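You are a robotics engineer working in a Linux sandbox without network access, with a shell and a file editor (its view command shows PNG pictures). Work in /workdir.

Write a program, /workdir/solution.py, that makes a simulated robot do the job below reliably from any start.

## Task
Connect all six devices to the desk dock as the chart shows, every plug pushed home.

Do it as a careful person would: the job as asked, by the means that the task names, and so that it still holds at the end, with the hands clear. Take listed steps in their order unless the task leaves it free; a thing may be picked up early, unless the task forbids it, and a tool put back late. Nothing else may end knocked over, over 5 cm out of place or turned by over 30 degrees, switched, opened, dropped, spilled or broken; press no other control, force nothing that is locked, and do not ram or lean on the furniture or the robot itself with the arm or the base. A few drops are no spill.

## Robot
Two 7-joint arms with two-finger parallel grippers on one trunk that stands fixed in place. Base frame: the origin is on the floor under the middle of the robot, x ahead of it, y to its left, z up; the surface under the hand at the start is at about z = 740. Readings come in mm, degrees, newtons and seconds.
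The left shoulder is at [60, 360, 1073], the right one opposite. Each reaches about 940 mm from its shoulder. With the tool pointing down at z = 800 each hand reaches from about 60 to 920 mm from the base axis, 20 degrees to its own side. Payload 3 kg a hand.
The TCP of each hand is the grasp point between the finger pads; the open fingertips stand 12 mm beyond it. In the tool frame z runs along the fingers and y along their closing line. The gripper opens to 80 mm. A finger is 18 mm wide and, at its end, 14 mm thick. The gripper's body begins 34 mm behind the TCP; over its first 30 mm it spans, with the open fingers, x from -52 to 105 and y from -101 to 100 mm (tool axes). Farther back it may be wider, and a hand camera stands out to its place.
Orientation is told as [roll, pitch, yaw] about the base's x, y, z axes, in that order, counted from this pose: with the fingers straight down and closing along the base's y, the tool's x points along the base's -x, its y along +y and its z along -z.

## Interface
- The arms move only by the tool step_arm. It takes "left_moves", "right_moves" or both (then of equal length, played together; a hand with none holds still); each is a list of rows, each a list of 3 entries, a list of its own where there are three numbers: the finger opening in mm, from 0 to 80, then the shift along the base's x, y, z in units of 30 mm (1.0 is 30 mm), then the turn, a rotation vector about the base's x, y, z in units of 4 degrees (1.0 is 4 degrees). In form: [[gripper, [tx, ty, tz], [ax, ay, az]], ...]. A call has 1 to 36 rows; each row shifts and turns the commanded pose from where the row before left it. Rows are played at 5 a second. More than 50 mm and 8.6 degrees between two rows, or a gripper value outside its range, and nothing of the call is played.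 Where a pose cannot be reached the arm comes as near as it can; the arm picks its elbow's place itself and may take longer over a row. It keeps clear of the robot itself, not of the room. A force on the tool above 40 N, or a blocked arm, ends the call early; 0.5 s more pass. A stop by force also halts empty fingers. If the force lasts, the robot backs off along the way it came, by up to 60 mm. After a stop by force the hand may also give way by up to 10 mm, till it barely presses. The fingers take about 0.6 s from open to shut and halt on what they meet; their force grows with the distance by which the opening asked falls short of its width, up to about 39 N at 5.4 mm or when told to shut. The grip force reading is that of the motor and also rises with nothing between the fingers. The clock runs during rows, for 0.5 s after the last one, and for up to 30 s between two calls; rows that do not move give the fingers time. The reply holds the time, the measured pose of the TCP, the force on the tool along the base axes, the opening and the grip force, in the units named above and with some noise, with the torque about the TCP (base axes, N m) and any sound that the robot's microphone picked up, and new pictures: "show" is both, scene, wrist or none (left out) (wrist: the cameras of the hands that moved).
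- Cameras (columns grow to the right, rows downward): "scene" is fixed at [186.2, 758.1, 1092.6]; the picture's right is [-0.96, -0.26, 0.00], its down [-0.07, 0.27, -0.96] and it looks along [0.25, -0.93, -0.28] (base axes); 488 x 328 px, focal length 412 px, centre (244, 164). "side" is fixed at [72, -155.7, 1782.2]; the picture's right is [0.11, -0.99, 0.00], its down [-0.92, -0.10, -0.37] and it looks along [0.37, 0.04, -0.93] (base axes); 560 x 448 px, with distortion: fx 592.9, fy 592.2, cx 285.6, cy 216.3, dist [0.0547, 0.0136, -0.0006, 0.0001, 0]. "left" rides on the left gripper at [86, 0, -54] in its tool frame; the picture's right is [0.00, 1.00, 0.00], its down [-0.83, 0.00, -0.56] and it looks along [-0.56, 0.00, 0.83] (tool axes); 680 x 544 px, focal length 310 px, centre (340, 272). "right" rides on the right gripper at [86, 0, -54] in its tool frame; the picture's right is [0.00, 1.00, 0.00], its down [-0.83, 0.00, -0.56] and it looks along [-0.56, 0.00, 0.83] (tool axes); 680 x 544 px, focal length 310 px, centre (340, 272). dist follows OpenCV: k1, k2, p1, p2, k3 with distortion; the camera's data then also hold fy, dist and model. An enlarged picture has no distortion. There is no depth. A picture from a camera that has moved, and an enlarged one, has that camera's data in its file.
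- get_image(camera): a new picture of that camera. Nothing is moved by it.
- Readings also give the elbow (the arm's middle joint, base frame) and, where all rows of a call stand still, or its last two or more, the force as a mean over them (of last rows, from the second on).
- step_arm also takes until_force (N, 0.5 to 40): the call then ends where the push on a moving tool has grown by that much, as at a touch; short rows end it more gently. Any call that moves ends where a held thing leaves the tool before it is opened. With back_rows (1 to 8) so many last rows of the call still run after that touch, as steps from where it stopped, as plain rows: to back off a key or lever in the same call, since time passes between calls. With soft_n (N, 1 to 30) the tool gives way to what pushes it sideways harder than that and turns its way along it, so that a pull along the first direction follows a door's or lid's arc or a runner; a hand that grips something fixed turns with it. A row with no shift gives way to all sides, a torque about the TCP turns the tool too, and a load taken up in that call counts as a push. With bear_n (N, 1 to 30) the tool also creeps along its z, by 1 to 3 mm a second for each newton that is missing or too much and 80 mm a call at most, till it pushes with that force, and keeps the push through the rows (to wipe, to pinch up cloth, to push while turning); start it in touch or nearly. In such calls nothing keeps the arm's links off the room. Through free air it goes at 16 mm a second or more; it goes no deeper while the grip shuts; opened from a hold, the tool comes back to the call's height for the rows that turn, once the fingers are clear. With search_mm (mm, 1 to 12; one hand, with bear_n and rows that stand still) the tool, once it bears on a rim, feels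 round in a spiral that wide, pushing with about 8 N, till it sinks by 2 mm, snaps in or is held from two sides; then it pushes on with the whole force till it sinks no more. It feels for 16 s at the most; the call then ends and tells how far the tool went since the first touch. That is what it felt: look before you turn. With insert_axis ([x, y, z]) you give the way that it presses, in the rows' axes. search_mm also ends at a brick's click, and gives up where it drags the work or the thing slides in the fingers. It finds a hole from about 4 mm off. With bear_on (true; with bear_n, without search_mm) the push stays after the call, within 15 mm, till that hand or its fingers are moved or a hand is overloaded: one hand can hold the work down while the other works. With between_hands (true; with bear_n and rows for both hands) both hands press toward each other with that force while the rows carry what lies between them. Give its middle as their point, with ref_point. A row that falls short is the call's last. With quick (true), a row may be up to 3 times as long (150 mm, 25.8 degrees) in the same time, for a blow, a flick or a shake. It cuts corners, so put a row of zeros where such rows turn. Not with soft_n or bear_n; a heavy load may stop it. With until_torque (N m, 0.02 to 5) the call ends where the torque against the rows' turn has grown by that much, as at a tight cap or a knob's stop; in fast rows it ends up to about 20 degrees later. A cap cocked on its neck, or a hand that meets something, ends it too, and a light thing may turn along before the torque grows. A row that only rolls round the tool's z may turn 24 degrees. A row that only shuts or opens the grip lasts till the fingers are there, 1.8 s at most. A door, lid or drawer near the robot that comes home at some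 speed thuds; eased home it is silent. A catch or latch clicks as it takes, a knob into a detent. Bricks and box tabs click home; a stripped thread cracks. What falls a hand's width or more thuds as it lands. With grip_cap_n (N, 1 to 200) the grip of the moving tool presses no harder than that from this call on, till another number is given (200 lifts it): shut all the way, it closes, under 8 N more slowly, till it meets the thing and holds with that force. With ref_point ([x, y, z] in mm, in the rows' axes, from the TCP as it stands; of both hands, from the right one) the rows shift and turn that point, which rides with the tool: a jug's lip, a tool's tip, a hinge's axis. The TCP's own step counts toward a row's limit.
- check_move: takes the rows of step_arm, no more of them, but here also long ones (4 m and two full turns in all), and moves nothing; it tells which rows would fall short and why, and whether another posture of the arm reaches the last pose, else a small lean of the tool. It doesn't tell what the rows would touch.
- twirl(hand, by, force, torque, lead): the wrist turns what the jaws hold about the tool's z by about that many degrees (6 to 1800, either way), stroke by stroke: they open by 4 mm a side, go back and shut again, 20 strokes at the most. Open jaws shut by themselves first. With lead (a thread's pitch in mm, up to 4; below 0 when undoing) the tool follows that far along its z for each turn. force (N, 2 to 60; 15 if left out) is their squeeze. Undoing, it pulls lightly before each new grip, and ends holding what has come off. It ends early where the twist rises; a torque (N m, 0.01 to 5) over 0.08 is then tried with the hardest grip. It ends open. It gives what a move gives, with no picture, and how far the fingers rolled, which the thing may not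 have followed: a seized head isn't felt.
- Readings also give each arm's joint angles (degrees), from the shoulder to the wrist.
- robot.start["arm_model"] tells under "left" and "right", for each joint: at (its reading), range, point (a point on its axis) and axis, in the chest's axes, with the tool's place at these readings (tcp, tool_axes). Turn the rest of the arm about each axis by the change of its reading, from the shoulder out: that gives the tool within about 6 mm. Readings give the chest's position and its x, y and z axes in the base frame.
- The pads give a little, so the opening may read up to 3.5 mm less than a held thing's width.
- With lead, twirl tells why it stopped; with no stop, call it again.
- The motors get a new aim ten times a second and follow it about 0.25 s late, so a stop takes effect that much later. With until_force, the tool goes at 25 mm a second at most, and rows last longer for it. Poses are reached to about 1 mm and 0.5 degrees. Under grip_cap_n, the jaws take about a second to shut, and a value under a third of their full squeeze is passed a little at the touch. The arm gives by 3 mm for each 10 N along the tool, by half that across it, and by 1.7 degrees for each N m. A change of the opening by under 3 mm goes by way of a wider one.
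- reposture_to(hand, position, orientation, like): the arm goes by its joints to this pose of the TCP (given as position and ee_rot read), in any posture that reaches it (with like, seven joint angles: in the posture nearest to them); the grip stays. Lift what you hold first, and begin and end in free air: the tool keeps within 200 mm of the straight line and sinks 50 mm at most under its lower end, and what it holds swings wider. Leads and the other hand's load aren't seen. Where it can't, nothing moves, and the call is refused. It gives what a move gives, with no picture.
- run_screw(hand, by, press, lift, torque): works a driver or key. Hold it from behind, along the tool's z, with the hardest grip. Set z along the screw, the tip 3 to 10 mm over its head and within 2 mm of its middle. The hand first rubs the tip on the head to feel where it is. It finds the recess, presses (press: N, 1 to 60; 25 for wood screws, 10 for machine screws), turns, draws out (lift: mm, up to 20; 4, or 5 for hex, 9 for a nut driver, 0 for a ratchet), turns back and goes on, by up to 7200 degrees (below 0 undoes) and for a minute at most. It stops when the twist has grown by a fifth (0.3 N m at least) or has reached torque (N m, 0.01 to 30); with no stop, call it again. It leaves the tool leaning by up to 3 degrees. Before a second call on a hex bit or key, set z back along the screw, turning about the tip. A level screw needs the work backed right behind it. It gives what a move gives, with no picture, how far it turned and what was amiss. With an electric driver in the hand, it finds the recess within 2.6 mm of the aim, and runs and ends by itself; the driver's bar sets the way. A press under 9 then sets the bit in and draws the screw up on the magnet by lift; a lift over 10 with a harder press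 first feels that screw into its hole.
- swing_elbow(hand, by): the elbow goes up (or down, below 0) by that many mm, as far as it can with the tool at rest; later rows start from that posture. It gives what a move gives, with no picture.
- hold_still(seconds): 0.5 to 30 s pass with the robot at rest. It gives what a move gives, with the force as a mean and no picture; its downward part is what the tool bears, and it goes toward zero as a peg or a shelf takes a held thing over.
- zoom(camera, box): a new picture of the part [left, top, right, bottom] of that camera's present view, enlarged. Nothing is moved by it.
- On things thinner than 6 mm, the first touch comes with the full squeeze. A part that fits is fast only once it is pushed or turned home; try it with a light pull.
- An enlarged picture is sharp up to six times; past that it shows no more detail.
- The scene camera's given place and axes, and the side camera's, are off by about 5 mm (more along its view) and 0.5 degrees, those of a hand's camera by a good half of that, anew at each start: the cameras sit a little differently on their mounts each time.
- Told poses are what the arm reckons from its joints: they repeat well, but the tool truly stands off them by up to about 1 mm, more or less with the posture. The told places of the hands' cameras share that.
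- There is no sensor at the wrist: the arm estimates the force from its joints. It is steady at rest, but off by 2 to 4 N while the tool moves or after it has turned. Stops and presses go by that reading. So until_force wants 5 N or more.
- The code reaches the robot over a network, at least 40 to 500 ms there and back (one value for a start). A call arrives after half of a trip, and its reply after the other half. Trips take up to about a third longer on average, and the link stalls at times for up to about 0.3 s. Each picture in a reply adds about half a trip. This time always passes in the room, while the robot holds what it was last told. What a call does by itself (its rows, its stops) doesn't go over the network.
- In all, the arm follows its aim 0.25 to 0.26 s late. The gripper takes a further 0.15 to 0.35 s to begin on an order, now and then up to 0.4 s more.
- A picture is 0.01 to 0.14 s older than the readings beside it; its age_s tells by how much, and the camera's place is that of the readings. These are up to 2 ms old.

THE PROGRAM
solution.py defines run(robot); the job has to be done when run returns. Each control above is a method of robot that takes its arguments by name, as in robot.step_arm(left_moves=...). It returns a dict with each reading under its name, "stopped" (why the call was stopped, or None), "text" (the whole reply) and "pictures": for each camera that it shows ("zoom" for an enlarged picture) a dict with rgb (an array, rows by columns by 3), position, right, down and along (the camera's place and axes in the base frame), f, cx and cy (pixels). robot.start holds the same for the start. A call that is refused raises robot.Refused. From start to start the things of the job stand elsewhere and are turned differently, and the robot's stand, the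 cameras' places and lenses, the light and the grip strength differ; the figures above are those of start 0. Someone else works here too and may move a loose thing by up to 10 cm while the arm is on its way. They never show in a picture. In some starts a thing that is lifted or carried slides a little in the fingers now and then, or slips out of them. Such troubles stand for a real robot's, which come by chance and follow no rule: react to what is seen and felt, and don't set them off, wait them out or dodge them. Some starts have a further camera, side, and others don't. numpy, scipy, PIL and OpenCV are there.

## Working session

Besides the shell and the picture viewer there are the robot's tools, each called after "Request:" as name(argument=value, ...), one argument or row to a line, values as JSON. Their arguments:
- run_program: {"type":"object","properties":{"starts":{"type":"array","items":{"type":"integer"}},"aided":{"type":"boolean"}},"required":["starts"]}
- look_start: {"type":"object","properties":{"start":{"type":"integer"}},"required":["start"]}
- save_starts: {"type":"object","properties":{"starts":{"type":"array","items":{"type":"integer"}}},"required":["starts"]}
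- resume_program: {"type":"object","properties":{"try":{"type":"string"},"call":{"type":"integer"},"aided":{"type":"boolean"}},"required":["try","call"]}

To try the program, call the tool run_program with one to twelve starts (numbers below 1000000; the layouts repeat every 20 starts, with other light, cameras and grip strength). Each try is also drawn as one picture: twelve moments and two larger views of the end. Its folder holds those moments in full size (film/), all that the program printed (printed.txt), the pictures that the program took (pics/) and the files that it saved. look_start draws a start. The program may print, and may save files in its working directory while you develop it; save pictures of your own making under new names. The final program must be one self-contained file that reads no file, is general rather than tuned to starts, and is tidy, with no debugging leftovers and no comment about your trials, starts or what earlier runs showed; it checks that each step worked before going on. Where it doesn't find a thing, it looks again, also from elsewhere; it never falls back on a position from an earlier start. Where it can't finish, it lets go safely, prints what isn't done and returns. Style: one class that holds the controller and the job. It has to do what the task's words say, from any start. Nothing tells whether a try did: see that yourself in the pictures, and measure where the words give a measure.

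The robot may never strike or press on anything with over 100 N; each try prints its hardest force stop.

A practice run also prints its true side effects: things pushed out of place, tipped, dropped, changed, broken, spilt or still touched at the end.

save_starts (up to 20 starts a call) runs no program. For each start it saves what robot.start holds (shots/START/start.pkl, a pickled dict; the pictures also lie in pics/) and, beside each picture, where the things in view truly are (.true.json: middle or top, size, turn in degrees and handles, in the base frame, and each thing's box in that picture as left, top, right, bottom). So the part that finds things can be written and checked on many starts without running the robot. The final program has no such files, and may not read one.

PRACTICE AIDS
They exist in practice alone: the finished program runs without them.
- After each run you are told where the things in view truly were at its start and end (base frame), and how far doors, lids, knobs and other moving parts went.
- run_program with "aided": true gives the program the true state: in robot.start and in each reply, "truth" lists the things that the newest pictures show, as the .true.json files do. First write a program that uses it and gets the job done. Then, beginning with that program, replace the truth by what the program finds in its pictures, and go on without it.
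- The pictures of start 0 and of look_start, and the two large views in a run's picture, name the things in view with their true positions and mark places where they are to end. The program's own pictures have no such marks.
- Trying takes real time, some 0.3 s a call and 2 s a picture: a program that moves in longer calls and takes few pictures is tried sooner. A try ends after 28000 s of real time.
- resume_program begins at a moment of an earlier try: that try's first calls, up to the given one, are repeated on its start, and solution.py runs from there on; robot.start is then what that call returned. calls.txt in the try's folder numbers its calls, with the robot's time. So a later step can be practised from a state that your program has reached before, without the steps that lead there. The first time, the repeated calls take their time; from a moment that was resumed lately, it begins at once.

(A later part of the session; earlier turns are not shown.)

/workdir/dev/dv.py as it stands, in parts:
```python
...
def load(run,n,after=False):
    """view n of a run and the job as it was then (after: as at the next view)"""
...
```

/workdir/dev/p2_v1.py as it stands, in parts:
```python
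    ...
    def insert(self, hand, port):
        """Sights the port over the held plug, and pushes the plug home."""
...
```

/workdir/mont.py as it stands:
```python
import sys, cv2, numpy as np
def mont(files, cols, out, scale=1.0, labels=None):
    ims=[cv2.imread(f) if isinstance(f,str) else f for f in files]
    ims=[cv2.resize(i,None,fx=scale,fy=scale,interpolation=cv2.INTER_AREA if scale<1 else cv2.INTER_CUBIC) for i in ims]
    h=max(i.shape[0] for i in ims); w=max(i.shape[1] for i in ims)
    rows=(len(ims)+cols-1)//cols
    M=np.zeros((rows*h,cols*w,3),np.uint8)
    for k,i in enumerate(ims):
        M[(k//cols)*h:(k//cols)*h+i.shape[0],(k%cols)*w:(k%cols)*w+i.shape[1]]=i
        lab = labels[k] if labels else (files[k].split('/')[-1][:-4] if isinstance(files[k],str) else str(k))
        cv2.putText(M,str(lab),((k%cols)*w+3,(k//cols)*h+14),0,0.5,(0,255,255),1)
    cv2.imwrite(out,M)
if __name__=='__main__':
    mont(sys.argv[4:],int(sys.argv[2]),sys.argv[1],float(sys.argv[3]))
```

Request:
run_program(
  starts=[1005,2301,3302,4303,5304,6306,7308,8310,9314,10317,11318,12319],
)

```text
start 1005: the program ran to its end; ended at 1007 s after 567 calls; force stops 2, the hardest at 40 N; side effects: none; picture: runs/042_start1005/film.png
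truly, at the start (base frame, mm): yellow lead middle [410.0, 133.0, 743.0]; yellow plug middle [527.0, -58.0, 747.0], turned -93.0 degrees; yellow plug middle [544.0, 313.0, 747.0], turned -93.0 degrees; blue lead middle [333.0, 75.0, 742.0]; blue plug middle [397.0, -60.0, 745.0], turned -104.0 degrees; blue plug middle [452.0, 164.0, 745.0], turned -104.0 degrees; black lead middle [503.0, 96.0, 744.0]; black plug middle [538.0, 35.0, 745.0], turned -90.0 degrees; green lead middle [431.0, -208.0, 746.0]; green plug middle [502.0, -169.0, 746.0], turned -96.0 degrees; green plug middle [491.0, -264.0, 746.0], turned -99.0 degrees; red lead middle [388.0, -234.0, 743.0]; red plug middle [468.0, -109.0, 745.0], turned -83.0 degrees; red plug middle [493.0, -334.0, 746.0], turned -82.0 degrees; white lead middle [467.0, -318.0, 742.0]; white plug middle [551.0, -111.0, 745.0], turned -81.0 degrees
truly, at the end (base frame, mm): yellow lead middle [478.0, 150.0, 749.0]; yellow plug middle [595.0, -45.0, 768.0], turned -90.0 degrees; yellow plug middle [595.0, 310.0, 768.0], turned -90.0 degrees; blue lead middle [490.0, 103.0, 752.0]; blue plug middle [593.0, -7.0, 768.0], turned -90.0 degrees; blue plug middle [578.0, 218.0, 768.0], turned -90.0 degrees; black lead middle [524.0, 81.0, 751.0]; black plug middle [593.0, 30.0, 768.0], turned -88.0 degrees; green lead middle [531.0, -199.0, 761.0]; green plug middle [595.0, -159.0, 768.0], turned -90.0 degrees; green plug middle [600.0, -240.0, 768.0], turned -90.0 degrees; red lead middle [504.0, -237.0, 754.0]; red plug middle [592.0, -121.0, 768.0], turned -90.0 degrees; red plug middle [602.0, -348.0, 768.0], turned -90.0 degrees; white lead middle [461.0, -262.0, 749.0]; white plug middle [593.0, -83.0, 768.0],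 turned -90.0 degrees
308 s: the black lead is out of reach of the fingers
310 s: the black lead is out of reach of the fingers
315 s: the black lead is out of reach of the fingers
318 s: the black lead is out of reach of the fingers
321 s: the black plug is out of reach of the fingers
498 s: the white plug is not to be seen

start 2301: the program ran to its end; ended at 584 s after 357 calls; force stops 0; side effects: none; picture: runs/042_start2301/film.png
truly, at the start (base frame, mm): yellow lead middle [307.0, 143.0, 742.0]; yellow plug middle [443.0, -34.0, 747.0], turned -87.0 degrees; yellow plug middle [421.0, 336.0, 747.0], turned -87.0 degrees; blue lead middle [430.0, 151.0, 742.0]; blue plug middle [511.0, 38.0, 745.0], turned -83.0 degrees; blue plug middle [483.0, 267.0, 745.0], turned -83.0 degrees; black lead middle [388.0, 102.0, 744.0]; black plug middle [415.0, 36.0, 746.0], turned -98.0 degrees; green lead middle [418.0, -257.0, 743.0]; green plug middle [477.0, -203.0, 745.0], turned -82.0 degrees; green plug middle [490.0, -294.0, 745.0], turned -82.0 degrees; red lead middle [392.0, -251.0, 742.0]; red plug middle [513.0, -166.0, 745.0], turned -106.0 degrees; red plug middle [449.0, -388.0, 745.0], turned -106.0 degrees; white lead middle [317.0, -281.0, 742.0]; white plug middle [410.0, -77.0, 745.0], turned -81.0 degrees
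truly, at the end (base frame, mm): yellow lead middle [414.0, 134.0, 749.0]; yellow plug middle [545.0, -41.0, 768.0], turned -90.0 degrees; yellow plug middle [545.0, 314.0, 768.0], turned -90.0 degrees; blue lead middle [460.0, 121.0, 753.0]; blue plug middle [543.0, -3.0, 768.0], turned -90.0 degrees; blue plug middle [528.0, 233.0, 768.0], turned -90.0 degrees; black lead middle [465.0, 76.0, 754.0]; black plug middle [543.0, 35.0, 768.0], turned -90.0 degrees; green lead middle [482.0, -200.0, 764.0]; green plug middle [545.0, -155.0, 768.0], turned -90.0 degrees; green plug middle [550.0, -244.0, 768.0], turned -90.0 degrees; red lead middle [455.0, -234.0, 752.0]; red plug middle [542.0, -117.0, 768.0], turned -90.0 degrees; red plug middle [552.0, -349.0, 768.0], turned -90.0 degrees; white lead middle [412.0, -263.0, 749.0]; white plug middle [543.0, -79.0, 768.0], turned -90.0 degrees

start 3302: the program ran to its end; ended at 578 s after 307 calls; force stops 0; side effects: none; picture: runs/042_start3302/film.png
truly, at the start (base frame, mm): yellow lead middle [432.0, 244.0, 743.0]; yellow plug middle [571.0, 66.0, 747.0], turned -87.0 degrees; yellow plug middle [545.0, 436.0, 747.0], turned -86.0 degrees; blue lead middle [426.0, 237.0, 743.0]; blue plug middle [499.0, 107.0, 745.0], turned -100.0 degrees; blue plug middle [538.0, 335.0, 745.0], turned -102.0 degrees; black lead middle [542.0, 276.0, 744.0]; black plug middle [545.0, 205.0, 745.0], turned -118.0 degrees; green lead middle [457.0, -87.0, 746.0]; green plug middle [519.0, -41.0, 746.0], turned -89.0 degrees; green plug middle [528.0, -122.0, 746.0], turned -82.0 degrees; red lead middle [492.0, -129.0, 742.0]; red plug middle [584.0, -13.0, 745.0], turned -90.0 degrees;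 red plug middle [586.0, -244.0, 745.0], turned -89.0 degrees; white lead middle [391.0, -171.0, 742.0]; white plug middle [470.0, 39.0, 745.0], turned -77.0 degrees
truly, at the end (base frame, mm): yellow lead middle [529.0, 240.0, 749.0]; yellow plug middle [645.0, 59.0, 768.0], turned -90.0 degrees; yellow plug middle [645.0, 419.0, 768.0], turned -90.0 degrees; blue lead middle [543.0, 218.0, 754.0]; blue plug middle [643.0, 97.0, 768.0], turned -90.0 degrees; blue plug middle [628.0, 340.0, 768.0], turned -90.0 degrees; black lead middle [574.0, 204.0, 751.0]; black plug middle [643.0, 135.0, 768.0], turned -90.0 degrees; green lead middle [582.0, -102.0, 764.0]; green plug middle [645.0, -55.0, 768.0], turned -90.0 degrees; green plug middle [651.0, -148.0, 768.0], turned -90.0 degrees; red lead middle [555.0, -133.0, 752.0]; red plug middle [642.0, -16.0, 768.0], turned -90.0 degrees; red plug middle [652.0, -249.0, 768.0], turned -90.0 degrees; white lead middle [513.0, -161.0, 749.0]; white plug middle [643.0, 22.0, 768.0], turned -90.0 degrees

start 4303: the program ran to its end; ended at 551 s after 313 calls; force stops 1, the hardest at 40 N; side effects: none; picture: runs/042_start4303/film.png
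truly, at the start (base frame, mm): yellow lead middle [354.0, 84.0, 742.0]; yellow plug middle [474.0, -105.0, 747.0], turned -92.0 degrees; yellow plug middle [485.0, 265.0, 747.0], turned -92.0 degrees; blue lead middle [444.0, 63.0, 742.0]; blue plug middle [538.0, -53.0, 745.0], turned -90.0 degrees; blue plug middle [538.0, 178.0, 745.0], turned -90.0 degrees; black lead middle [494.0, 38.0, 744.0]; black plug middle [533.0, -21.0, 745.0], turned -86.0 degrees; green lead middle [471.0, -244.0, 743.0]; green plug middle [546.0, -213.0, 745.0], turned -102.0 degrees; green plug middle [527.0, -303.0, 745.0], turned -102.0 degrees; red lead middle [414.0, -271.0, 742.0]; red plug middle [515.0, -163.0, 745.0], turned -94.0 degrees; red plug middle [498.0, -393.0, 745.0], turned -94.0 degrees; white lead middle [414.0, -315.0, 742.0]; white plug middle [538.0, -129.0, 745.0], turned -90.0 degrees
truly, at the end (base frame, mm): yellow lead middle [464.0, 78.0, 749.0]; yellow plug middle [595.0, -96.0, 768.0], turned -90.0 degrees; yellow plug middle [595.0, 258.0, 768.0], turned -90.0 degrees; blue lead middle [490.0, 49.0, 753.0]; blue plug middle [593.0, -58.0, 768.0], turned -90.0 degrees; blue plug middle [578.0, 162.0, 768.0], turned -89.0 degrees; black lead middle [518.0, 28.0, 751.0]; black plug middle [593.0, -20.0, 768.0], turned -90.0 degrees; green lead middle [533.0, -260.0, 764.0]; green plug middle [595.0, -210.0, 768.0], turned -90.0 degrees; green plug middle [600.0, -310.0, 768.0], turned -90.0 degrees; red lead middle [506.0, -290.0, 752.0]; red plug middle [592.0, -172.0, 768.0], turned -90.0 degrees; red plug middle [602.0, -407.0, 768.0], turned -90.0 degrees; white lead middle [462.0, -316.0, 749.0]; white plug middle [593.0, -133.0, 768.0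], turned -90.0 degrees

start 5304: the program ran to its end; ended at 497 s after 320 calls; force stops 0; side effects: none; picture: runs/042_start5304/film.png
truly, at the start (base frame, mm): yellow lead middle [335.0, 135.0, 742.0]; yellow plug middle [466.0, -48.0, 747.0], turned -89.0 degrees; yellow plug middle [458.0, 323.0, 747.0], turned -89.0 degrees; blue lead middle [338.0, 106.0, 742.0]; blue plug middle [448.0, 5.0, 745.0], turned -82.0 degrees; blue plug middle [414.0, 234.0, 745.0], turned -83.0 degrees; black lead middle [409.0, 141.0, 744.0]; black plug middle [429.0, 73.0, 745.0], turned -104.0 degrees; green lead middle [375.0, -222.0, 743.0]; green plug middle [431.0, -164.0, 745.0], turned -78.0 degrees; green plug middle [449.0, -254.0, 745.0], turned -78.0 degrees; red lead middle [338.0, -213.0, 742.0]; red plug middle [456.0, -122.0, 745.0], turned -104.0 degrees; red plug middle [402.0, -347.0, 745.0], turned -104.0 degrees; white lead middle [307.0, -290.0, 742.0]; white plug middle [381.0, -79.0, 745.0], turned -76.0 degrees
truly, at the end (base frame, mm): yellow lead middle [417.0, 140.0, 749.0]; yellow plug middle [545.0, -41.0, 768.0], turned -90.0 degrees; yellow plug middle [545.0, 327.0, 768.0], turned -90.0 degrees; blue lead middle [442.0, 111.0, 753.0]; blue plug middle [543.0, -3.0, 768.0], turned -90.0 degrees; blue plug middle [528.0, 230.0, 768.0], turned -90.0 degrees; black lead middle [468.0, 90.0, 751.0]; black plug middle [543.0, 35.0, 768.0], turned -90.0 degrees; green lead middle [482.0, -205.0, 764.0]; green plug middle [546.0, -155.0, 768.0], turned -90.0 degrees; green plug middle [550.0, -253.0, 768.0], turned -90.0 degrees; red lead middle [456.0, -235.0, 752.0]; red plug middle [542.0, -117.0, 768.0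], turned -90.0 degrees; red plug middle [552.0, -351.0, 768.0], turned -90.0 degrees; white lead middle [412.0, -263.0, 749.0]; white plug middle [543.0, -79.0, 768.0], turned -90.0 degrees

start 6306: the program ran to its end; ended at 770 s after 381 calls; force stops 1, the hardest at 40 N; side effects: none; picture: runs/042_start6306/film.png
truly, at the start (base frame, mm): yellow lead middle [350.0, 183.0, 742.0]; yellow plug middle [480.0, 0.0, 747.0], turned -89.0 degrees; yellow plug middle [472.0, 371.0, 747.0], turned -89.0 degrees; blue lead middle [373.0, 135.0, 742.0]; blue plug middle [498.0, 52.0, 745.0], turned -73.0 degrees; blue plug middle [429.0, 273.0, 745.0], turned -73.0 degrees; black lead middle [421.0, 157.0, 744.0]; black plug middle [457.0, 97.0, 745.0], turned -89.0 degrees; green lead middle [373.0, -149.0, 743.0]; green plug middle [449.0, -123.0, 745.0], turned -106.0 degrees; green plug middle [425.0, -211.0, 745.0], turned -106.0 degrees; red lead middle [342.0, -200.0, 743.0]; red plug middle [422.0, -85.0, 746.0], turned -90.0 degrees; red plug middle [449.0, -308.0, 745.0], turned -89.0 degrees; white lead middle [357.0, -219.0, 743.0]; white plug middle [499.0, -45.0, 745.0], turned -95.0 degrees
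truly, at the end (base frame, mm): yellow lead middle [417.0, 194.0, 749.0]; yellow plug middle [545.0, 14.0, 768.0], turned -90.0 degrees; yellow plug middle [545.0, 382.0, 768.0], turned -90.0 degrees; blue lead middle [440.0, 159.0, 752.0]; blue plug middle [543.0, 52.0, 768.0], turned -90.0 degrees; blue plug middle [528.0, 271.0, 768.0], turned -90.0 degrees; black lead middle [466.0, 140.0, 751.0]; black plug middle [543.0, 90.0, 768.0], turned -90.0 degrees; green lead middle [482.0, -145.0, 763.0]; green plug middle [546.0, -99.0, 768.0], turned -90.0 degrees; green plug middle [550.0, -191.0, 768.0], turned -90.0 degrees; red lead middle [454.0, -180.0, 754.0]; red plug middle [542.0, -61.0, 768.0], turned -90.0 degrees; red plug middle [552.0, -293.0, 768.0], turned -90.0 degrees; white lead middle [430.0, -207.0, 750.0]; white plug middle [543.0, -23.0, 768.0], turned -90.0 degrees
262 s: the right hand falls short

start 7308: the program ran to its end; ended at 526 s after 329 calls; force stops 0; side effects: none; picture: runs/042_start7308/film.png
truly, at the start (base frame, mm): yellow lead middle [273.0, 162.0, 739.0]; yellow plug middle [420.0, -6.0, 747.0], turned -83.0 degrees; yellow plug middle [374.0, 362.0, 747.0], turned -83.0 degrees; blue lead middle [347.0, 177.0, 742.0]; blue plug middle [447.0, 67.0, 745.0], turned -87.0 degrees; blue plug middle [436.0, 297.0, 745.0], turned -87.0 degrees; black lead middle [434.0, 166.0, 744.0]; black plug middle [467.0, 104.0, 745.0], turned -92.0 degrees; green lead middle [391.0, -186.0, 743.0]; green plug middle [457.0, -144.0, 745.0], turned -91.0 degrees; green plug middle [456.0, -214.0, 745.0], turned -73.0 degrees; red lead middle [389.0, -186.0, 742.0]; red plug middle [479.0, -72.0,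 745.0], turned -90.0 degrees; red plug middle [486.0, -301.0, 745.0], turned -93.0 degrees; white lead middle [362.0, -209.0, 742.0]; white plug middle [498.0, -31.0, 745.0], turned -94.0 degrees
truly, at the end (base frame, mm): yellow lead middle [417.0, 190.0, 749.0]; yellow plug middle [545.0, 9.0, 768.0], turned -90.0 degrees; yellow plug middle [545.0, 377.0, 768.0], turned -90.0 degrees; blue lead middle [441.0, 157.0, 753.0]; blue plug middle [543.0, 47.0, 768.0], turned -90.0 degrees; blue plug middle [528.0, 276.0, 768.0], turned -90.0 degrees; black lead middle [465.0, 137.0, 751.0]; black plug middle [543.0, 85.0, 768.0], turned -90.0 degrees; green lead middle [481.0, -145.0, 764.0]; green plug middle [546.0, -105.0, 768.0], turned -90.0 degrees; green plug middle [550.0, -184.0, 768.0], turned -90.0 degrees; red lead middle [455.0, -184.0, 752.0]; red plug middle [542.0, -67.0, 768.0], turned -90.0 degrees; red plug middle [552.0, -298.0, 768.0], turned -90.0 degrees; white lead middle [412.0, -207.0, 749.0]; white plug middle [543.0, -29.0, 768.0], turned -90.0 degrees

start 8310: the program ran to its end; ended at 727 s after 362 calls; force stops 0; side effects: none; picture: runs/042_start8310/film.png
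truly, at the start (base frame, mm): yellow lead middle [406.0, 95.0, 742.0]; yellow plug middle [581.0, -44.0, 747.0], turned -72.0 degrees; yellow plug middle [469.0, 309.0, 747.0], turned -72.0 degrees; blue lead middle [441.0, 126.0, 742.0]; blue plug middle [537.0, 12.0, 745.0], turned -89.0 degrees; blue plug middle [534.0, 243.0, 745.0], turned -89.0 degrees; black lead middle [504.0, 129.0, 744.0]; black plug middle [526.0, 62.0, 745.0], turned -102.0 degrees; green lead middle [523.0, -262.0, 743.0]; green plug middle [572.0, -199.0, 745.0], turned -72.0 degrees; green plug middle [600.0, -286.0, 745.0], turned -72.0 degrees; red lead middle [488.0, -212.0, 742.0]; red plug middle [612.0, -130.0, 745.0], turned -108.0 degrees; red plug middle [542.0, -350.0, 745.0], turned -108.0 degrees; white lead middle [416.0, -273.0, 742.0]; white plug middle [549.0, -93.0, 745.0], turned -93.0 degrees
truly, at the end (base frame, mm): yellow lead middle [520.0, 147.0, 749.0]; yellow plug middle [645.0, -41.0, 768.0], turned -90.0 degrees; yellow plug middle [645.0, 340.0, 768.0], turned -90.0 degrees; blue lead middle [544.0, 115.0, 752.0]; blue plug middle [643.0, -3.0, 768.0], turned -90.0 degrees; blue plug middle [628.0, 240.0, 768.0], turned -89.0 degrees; black lead middle [566.0, 85.0, 752.0]; black plug middle [643.0, 35.0, 768.0], turned -90.0 degrees; green lead middle [581.0, -198.0, 763.0]; green plug middle [646.0, -155.0, 768.0], turned -90.0 degrees; green plug middle [650.0, -239.0, 768.0], turned -90.0 degrees; red lead middle [553.0, -226.0, 752.0]; red plug middle [642.0, -117.0, 768.0], turned -90.0 degrees; red plug middle [652.0, -335.0, 767.0], turned -90.0 degrees; white lead middle [516.0, -259.0, 749.0]; white plug middle [643.0, -79.0, 768.0],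 turned -90.0 degrees
299 s: another lead came along with the yellow plug

start 9314: the program ran to its end; ended at 545 s after 332 calls; force stops 2, the hardest at 40 N; side effects: none; picture: runs/042_start9314/film.png
truly, at the start (base frame, mm): yellow lead middle [349.0, 266.0, 742.0]; yellow plug middle [417.0, 53.0, 747.0], turned -106.0 degrees; yellow plug middle [522.0, 408.0, 747.0], turned -107.0 degrees; blue lead middle [403.0, 206.0, 742.0]; blue plug middle [508.0, 99.0, 745.0], turned -85.0 degrees; blue plug middle [486.0, 329.0, 745.0], turned -85.0 degrees; black lead middle [451.0, 208.0, 744.0]; black plug middle [481.0, 143.0, 745.0], turned -95.0 degrees; green lead middle [466.0, -127.0, 743.0]; green plug middle [537.0, -87.0, 745.0], turned -95.0 degrees; green plug middle [528.0, -179.0, 745.0], turned -95.0 degrees; red lead middle [412.0, -136.0, 742.0]; red plug middle [495.0, -14.0, 745.0], turned -87.0 degrees; red plug middle [514.0, -241.0, 745.0], turned -83.0 degrees; white lead middle [411.0, -168.0, 742.0]; white plug middle [533.0, 21.0, 745.0], turned -89.0 degrees
truly, at the end (base frame, mm): yellow lead middle [465.0, 233.0, 749.0]; yellow plug middle [595.0, 52.0, 768.0], turned -90.0 degrees; yellow plug middle [595.0, 415.0, 768.0], turned -90.0 degrees; blue lead middle [492.0, 206.0, 753.0]; blue plug middle [593.0, 90.0, 768.0], turned -90.0 degrees; blue plug middle [578.0, 331.0, 768.0], turned -90.0 degrees; black lead middle [519.0, 177.0, 751.0]; black plug middle [593.0, 128.0, 768.0], turned -90.0 degrees; green lead middle [531.0, -106.0, 764.0]; green plug middle [596.0, -62.0, 768.0], turned -90.0 degrees; green plug middle [600.0, -148.0, 768.0], turned -90.0 degrees; red lead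 middle [504.0, -136.0, 752.0]; red plug middle [592.0, -24.0, 768.0], turned -90.0 degrees; red plug middle [602.0, -246.0, 768.0], turned -90.0 degrees; white lead middle [458.0, -162.0, 749.0]; white plug middle [593.0, 14.0, 768.0], turned -90.0 degrees

start 10317: the program ran to its end; ended at 599 s after 356 calls; force stops 0; side effects: none; picture: runs/042_start10317/film.png
truly, at the start (base frame, mm): yellow lead middle [351.0, 148.0, 742.0]; yellow plug middle [482.0, -33.0, 747.0], turned -88.0 degrees; yellow plug middle [470.0, 338.0, 747.0], turned -88.0 degrees; blue lead middle [392.0, 108.0, 742.0]; blue plug middle [498.0, 3.0, 745.0], turned -84.0 degrees; blue plug middle [474.0, 233.0, 745.0], turned -84.0 degrees; black lead middle [448.0, 104.0, 744.0]; black plug middle [483.0, 42.0, 745.0], turned -91.0 degrees; green lead middle [372.0, -199.0, 745.0]; green plug middle [448.0, -168.0, 746.0], turned -103.0 degrees; green plug middle [425.0, -260.0, 746.0], turned -104.0 degrees; red lead middle [421.0, -243.0, 742.0]; red plug middle [505.0, -121.0, 745.0], turned -86.0 degrees; red plug middle [523.0, -351.0, 745.0], turned -86.0 degrees; white lead middle [360.0, -274.0, 742.0]; white plug middle [483.0, -87.0, 745.0], turned -90.0 degrees
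truly, at the end (base frame, mm): yellow lead middle [412.0, 140.0, 749.0]; yellow plug middle [545.0, -34.0, 768.0], turned -90.0 degrees; yellow plug middle [545.0, 313.0, 768.0], turned -90.0 degrees; blue lead middle [438.0, 105.0, 753.0]; blue plug middle [543.0, 4.0, 768.0], turned -90.0 degrees; blue plug middle [528.0, 210.0, 768.0], turned -90.0 degrees; black lead middle [471.0, 92.0, 751.0]; black plug middle [543.0, 43.0, 768.0], turned -90.0 degrees; green lead middle [482.0, -195.0, 763.0]; green plug middle [545.0, -147.0, 768.0], turned -90.0 degrees; green plug middle [550.0, -244.0, 768.0], turned -90.0 degrees; red lead middle [457.0, -230.0, 751.0]; red plug middle [541.0, -109.0, 767.0], turned -90.0 degrees; red plug middle [552.0, -348.0, 768.0], turned -90.0 degrees; white lead middle [414.0, -261.0, 749.0]; white plug middle [543.0, -71.0, 768.0], turned -90.0 degrees
206 s: the right hand falls short

start 11318: the program ran to its end; ended at 558 s after 332 calls; force stops 0; side effects: none; picture: runs/042_start11318/film.png
truly, at the start (base frame, mm): yellow lead middle [400.0, 158.0, 744.0]; yellow plug middle [547.0, -5.0, 747.0], turned -84.0 degrees; yellow plug middle [505.0, 363.0, 747.0], turned -78.0 degrees; blue lead middle [365.0, 145.0, 742.0]; blue plug middle [476.0, 45.0, 745.0], turned -83.0 degrees; blue plug middle [443.0, 270.0, 745.0], turned -82.0 degrees; black lead middle [501.0, 144.0, 744.0]; black plug middle [540.0, 85.0, 745.0], turned -87.0 degrees; green lead middle [437.0, -196.0, 743.0]; green plug middle [486.0, -132.0, 745.0], turned -72.0 degrees; green plug middle [514.0, -220.0, 745.0], turned -72.0 degrees; red lead middle [423.0, -158.0, 742.0]; red plug middle [539.0, -65.0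, 745.0], turned -102.0 degrees; red plug middle [490.0, -291.0, 745.0], turned -102.0 degrees; white lead middle [315.0, -215.0, 737.0]; white plug middle [382.0, -13.0, 745.0], turned -81.0 degrees
truly, at the end (base frame, mm): yellow lead middle [469.0, 204.0, 748.0]; yellow plug middle [595.0, 18.0, 768.0], turned -90.0 degrees; yellow plug middle [595.0, 395.0, 768.0], turned -90.0 degrees; blue lead middle [492.0, 169.0, 752.0]; blue plug middle [593.0, 56.0, 768.0], turned -90.0 degrees; blue plug middle [578.0, 287.0, 768.0], turned -90.0 degrees; black lead middle [522.0, 140.0, 751.0]; black plug middle [593.0, 94.0, 768.0], turned -90.0 degrees; green lead middle [532.0, -142.0, 764.0]; green plug middle [595.0, -96.0, 768.0], turned -90.0 degrees; green plug middle [600.0, -188.0, 768.0], turned -90.0 degrees; red lead middle [506.0, -175.0, 752.0]; red plug middle [592.0, -57.0, 768.0], turned -90.0 degrees; red plug middle [602.0, -290.0, 768.0], turned -90.0 degrees; white lead middle [461.0, -198.0, 749.0]; white plug middle [593.0, -19.0, 768.0], turned -90.0 degrees

start 12319: the program ran to its end; ended at 680 s after 338 calls; force stops 1, the hardest at 40 N; side effects: none; picture: runs/042_start12319/film.png
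truly, at the start (base frame, mm): yellow lead middle [436.0, 142.0, 742.0]; yellow plug middle [565.0, -41.0, 747.0], turned -89.0 degrees; yellow plug middle [558.0, 330.0, 747.0], turned -89.0 degrees; blue lead middle [375.0, 104.0, 744.0]; blue plug middle [473.0, -11.0, 746.0], turned -91.0 degrees; blue plug middle [467.0, 214.0, 746.0], turned -94.0 degrees; black lead middle [483.0, 130.0, 744.0]; black plug middle [510.0, 65.0, 745.0], turned -98.0 degrees; green lead middle [435.0, -227.0, 743.0]; green plug middle [464.0, -152.0, 745.0], turned -56.0 degrees; green plug middle [516.0, -228.0, 745.0], turned -56.0 degrees; red lead middle [395.0, -233.0, 745.0]; red plug middle [460.0, -101.0, 746.0], turned -78.0 degrees; red plug middle [511.0, -327.0, 745.0], turned -78.0 degrees; white lead middle [412.0, -264.0, 742.0]; white plug middle [527.0, -76.0, 745.0], turned -92.0 degrees
truly, at the end (base frame, mm): yellow lead middle [469.0, 145.0, 749.0]; yellow plug middle [595.0, -41.0, 768.0], turned -90.0 degrees; yellow plug middle [595.0, 337.0, 768.0], turned -90.0 degrees; blue lead middle [492.0, 110.0, 753.0]; blue plug middle [593.0, -3.0, 768.0], turned -90.0 degrees; blue plug middle [578.0, 228.0, 768.0], turned -90.0 degrees; black lead middle [517.0, 93.0, 752.0]; black plug middle [593.0, 35.0, 768.0], turned -90.0 degrees; green lead middle [532.0, -201.0, 764.0]; green plug middle [596.0, -155.0, 768.0], turned -90.0 degrees; green plug middle [600.0, -245.0, 768.0], turned -90.0 degrees; red lead middle [503.0, -228.0, 752.0]; red plug middle [592.0, -117.0, 768.0], turned -90.0 degrees; red plug middle [602.0, -339.0, 768.0], turned -90.0 degrees; white lead middle [462.0, -261.0, 749.0]; white plug middle [593.0, -79.0, 768.0],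 turned -90.0 degrees
```

View /workdir/runs/042_start1005/film.png

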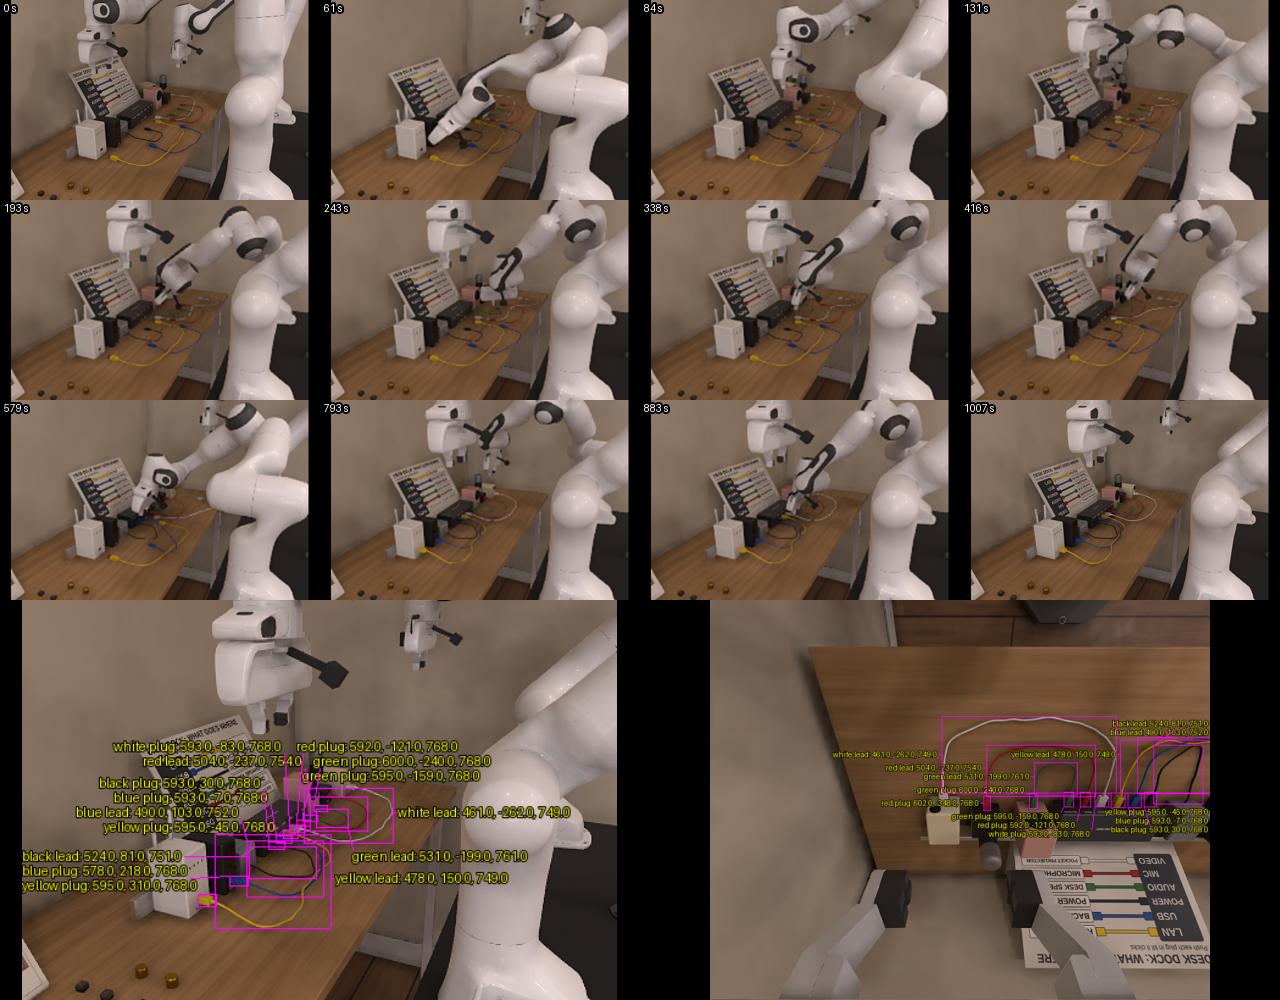

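```bash
cd /workdir; cat dev/pm.py; ls runs/042_start1005 runs/042_start1005/film; ls runs/042_start1005/pics | tail -40; tail -45 runs/042_start1005/calls.txt | cut -c1-200
```

```text
# pm.py run cols scale n,n,... ; the program's own pictures
import sys,glob,cv2,numpy as np
sys.path.insert(0,'/workdir')
from mont import mont
R='/workdir/runs/'+sys.argv[1].replace('_','_start'); ims=[];L=[]
for n in sys.argv[4].split(','):
    f=sorted(glob.glob(f'{R}/pics/{int(n):03d}_*.png'))[0]
    im=cv2.resize(cv2.imread(f),(680,544)); ims.append(np.ascontiguousarray((255*(im/255.)**.7).astype(np.uint8)[::-1,::-1])); L.append(f.split('/')[-1])
mont(ims,int(sys.argv[2]),'/workdir/v/a.png',float(sys.argv[3]),L)
runs/042_start1005:
calls.txt
film
film.png
pics
printed.txt
solution.py

runs/042_start1005/film:
00_0s.png
01_61s.png
02_84s.png
03_131s.png
04_193s.png
05_243s.png
06_338s.png
07_416s.png
08_579s.png
09_793s.png
10_883s.png
11_1007s.png
561_zoom.json
561_zoom.png
563_zoom.json
563_zoom.png
569_zoom.json
569_zoom.png
571_zoom.json
571_zoom.png
573_left.json
573_left.png
585_zoom.json
585_zoom.png
587_zoom.json
587_zoom.png
589_zoom.json
589_zoom.png
591_zoom.json
591_zoom.png
593_zoom.json
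593_zoom.png
595_zoom.json
595_zoom.png
597_zoom.json
597_zoom.png
599_zoom.json
599_zoom.png
601_zoom.json
601_zoom.png
607_zoom.json
607_zoom.png
609_zoom.json
609_zoom.png
611_zoom.json
611_zoom.png
613_zoom.json
613_zoom.png
615_zoom.json
615_zoom.png
617_zoom.json
617_zoom.png
523 945.8 s step_arm
524 946.9 s step_arm
525 948.1 s step_arm
526 950.0 s step_arm
527 951.9 s step_arm
528 953.6 s step_arm
529 955.1 s step_arm
530 956.3 s step_arm
531 958.7 s step_arm
532 960.6 s step_arm
533 963.0 s step_arm
534 963.2 s zoom
535 964.6 s step_arm
536 964.9 s zoom
537 967.2 s step_arm
538 967.4 s zoom
539 969.5 s step_arm
540 969.7 s zoom
541 971.2 s step_arm
542 971.4 s zoom
543 973.3 s step_arm
544 973.5 s zoom
545 975.8 s step_arm
546 976.0 s zoom
547 977.6 s step_arm
548 977.8 s zoom
549 979.2 s step_arm
550 979.5 s zoom
551 981.9 s step_arm
552 985.8 s reposture_to
553 988.5 s reposture_to
554 991.2 s step_arm
555 991.4 s zoom
556 992.9 s step_arm
557 993.1 s zoom
558 994.7 s step_arm
559 995.0 s zoom
560 996.7 s step_arm
561 996.9 s zoom
562 999.7 s step_arm
563 1000.0 s zoom
564 1001.9 s step_arm
565 1002.1 s zoom
566 1004.2 s step_arm
567 1007.3 s reposture_to
```

```bash
cd /workdir; cat runs/042_start1005/pics/617_zoom.json | head -c 600; echo; cat > dev/fin.py <<'E'
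import sys,glob,json,cv2,numpy as np
sys.path.insert(0,'/workdir')
from mont import mont
ims=[];L=[]
for R in sorted(glob.glob(f'/workdir/runs/{sys.argv[1]}_start*')):
    fs=sorted(glob.glob(R+'/pics/*_zoom.json'),key=lambda f:int(f.split('/')[-1].split('_')[0]))[-11:]
    f=min(fs,key=lambda f:json.load(open(f))['position'][1])
    im=cv2.resize(cv2.imread(f[:-4]+'png'),(680,544)); ims.append(np.ascontiguousarray((255*(im/255.)**.7).astype(np.uint8)[::-1,::-1])); L.append(R.split('start')[-1]+' '+f.split('/')[-1][:3])
mont(ims,4,'/workdir/v/b.png',.56,L)
E
python dev/fin.py 042; python dev/pm.py 042_1005 4 .56 587,589,591,593,595,597,599,601,607,609,611,613,615,617
```

```text
{"position": [520.2, -447.9, 953.2], "right": [0.0006, 1.0, 0.0008], "down": [0.8256, -0.0009, 0.5643], "along": [0.5643, 0.0002, -0.8257], "f": 935.7, "cx": 344.5, "cy": 531.9, "age_s": 0.084}
```

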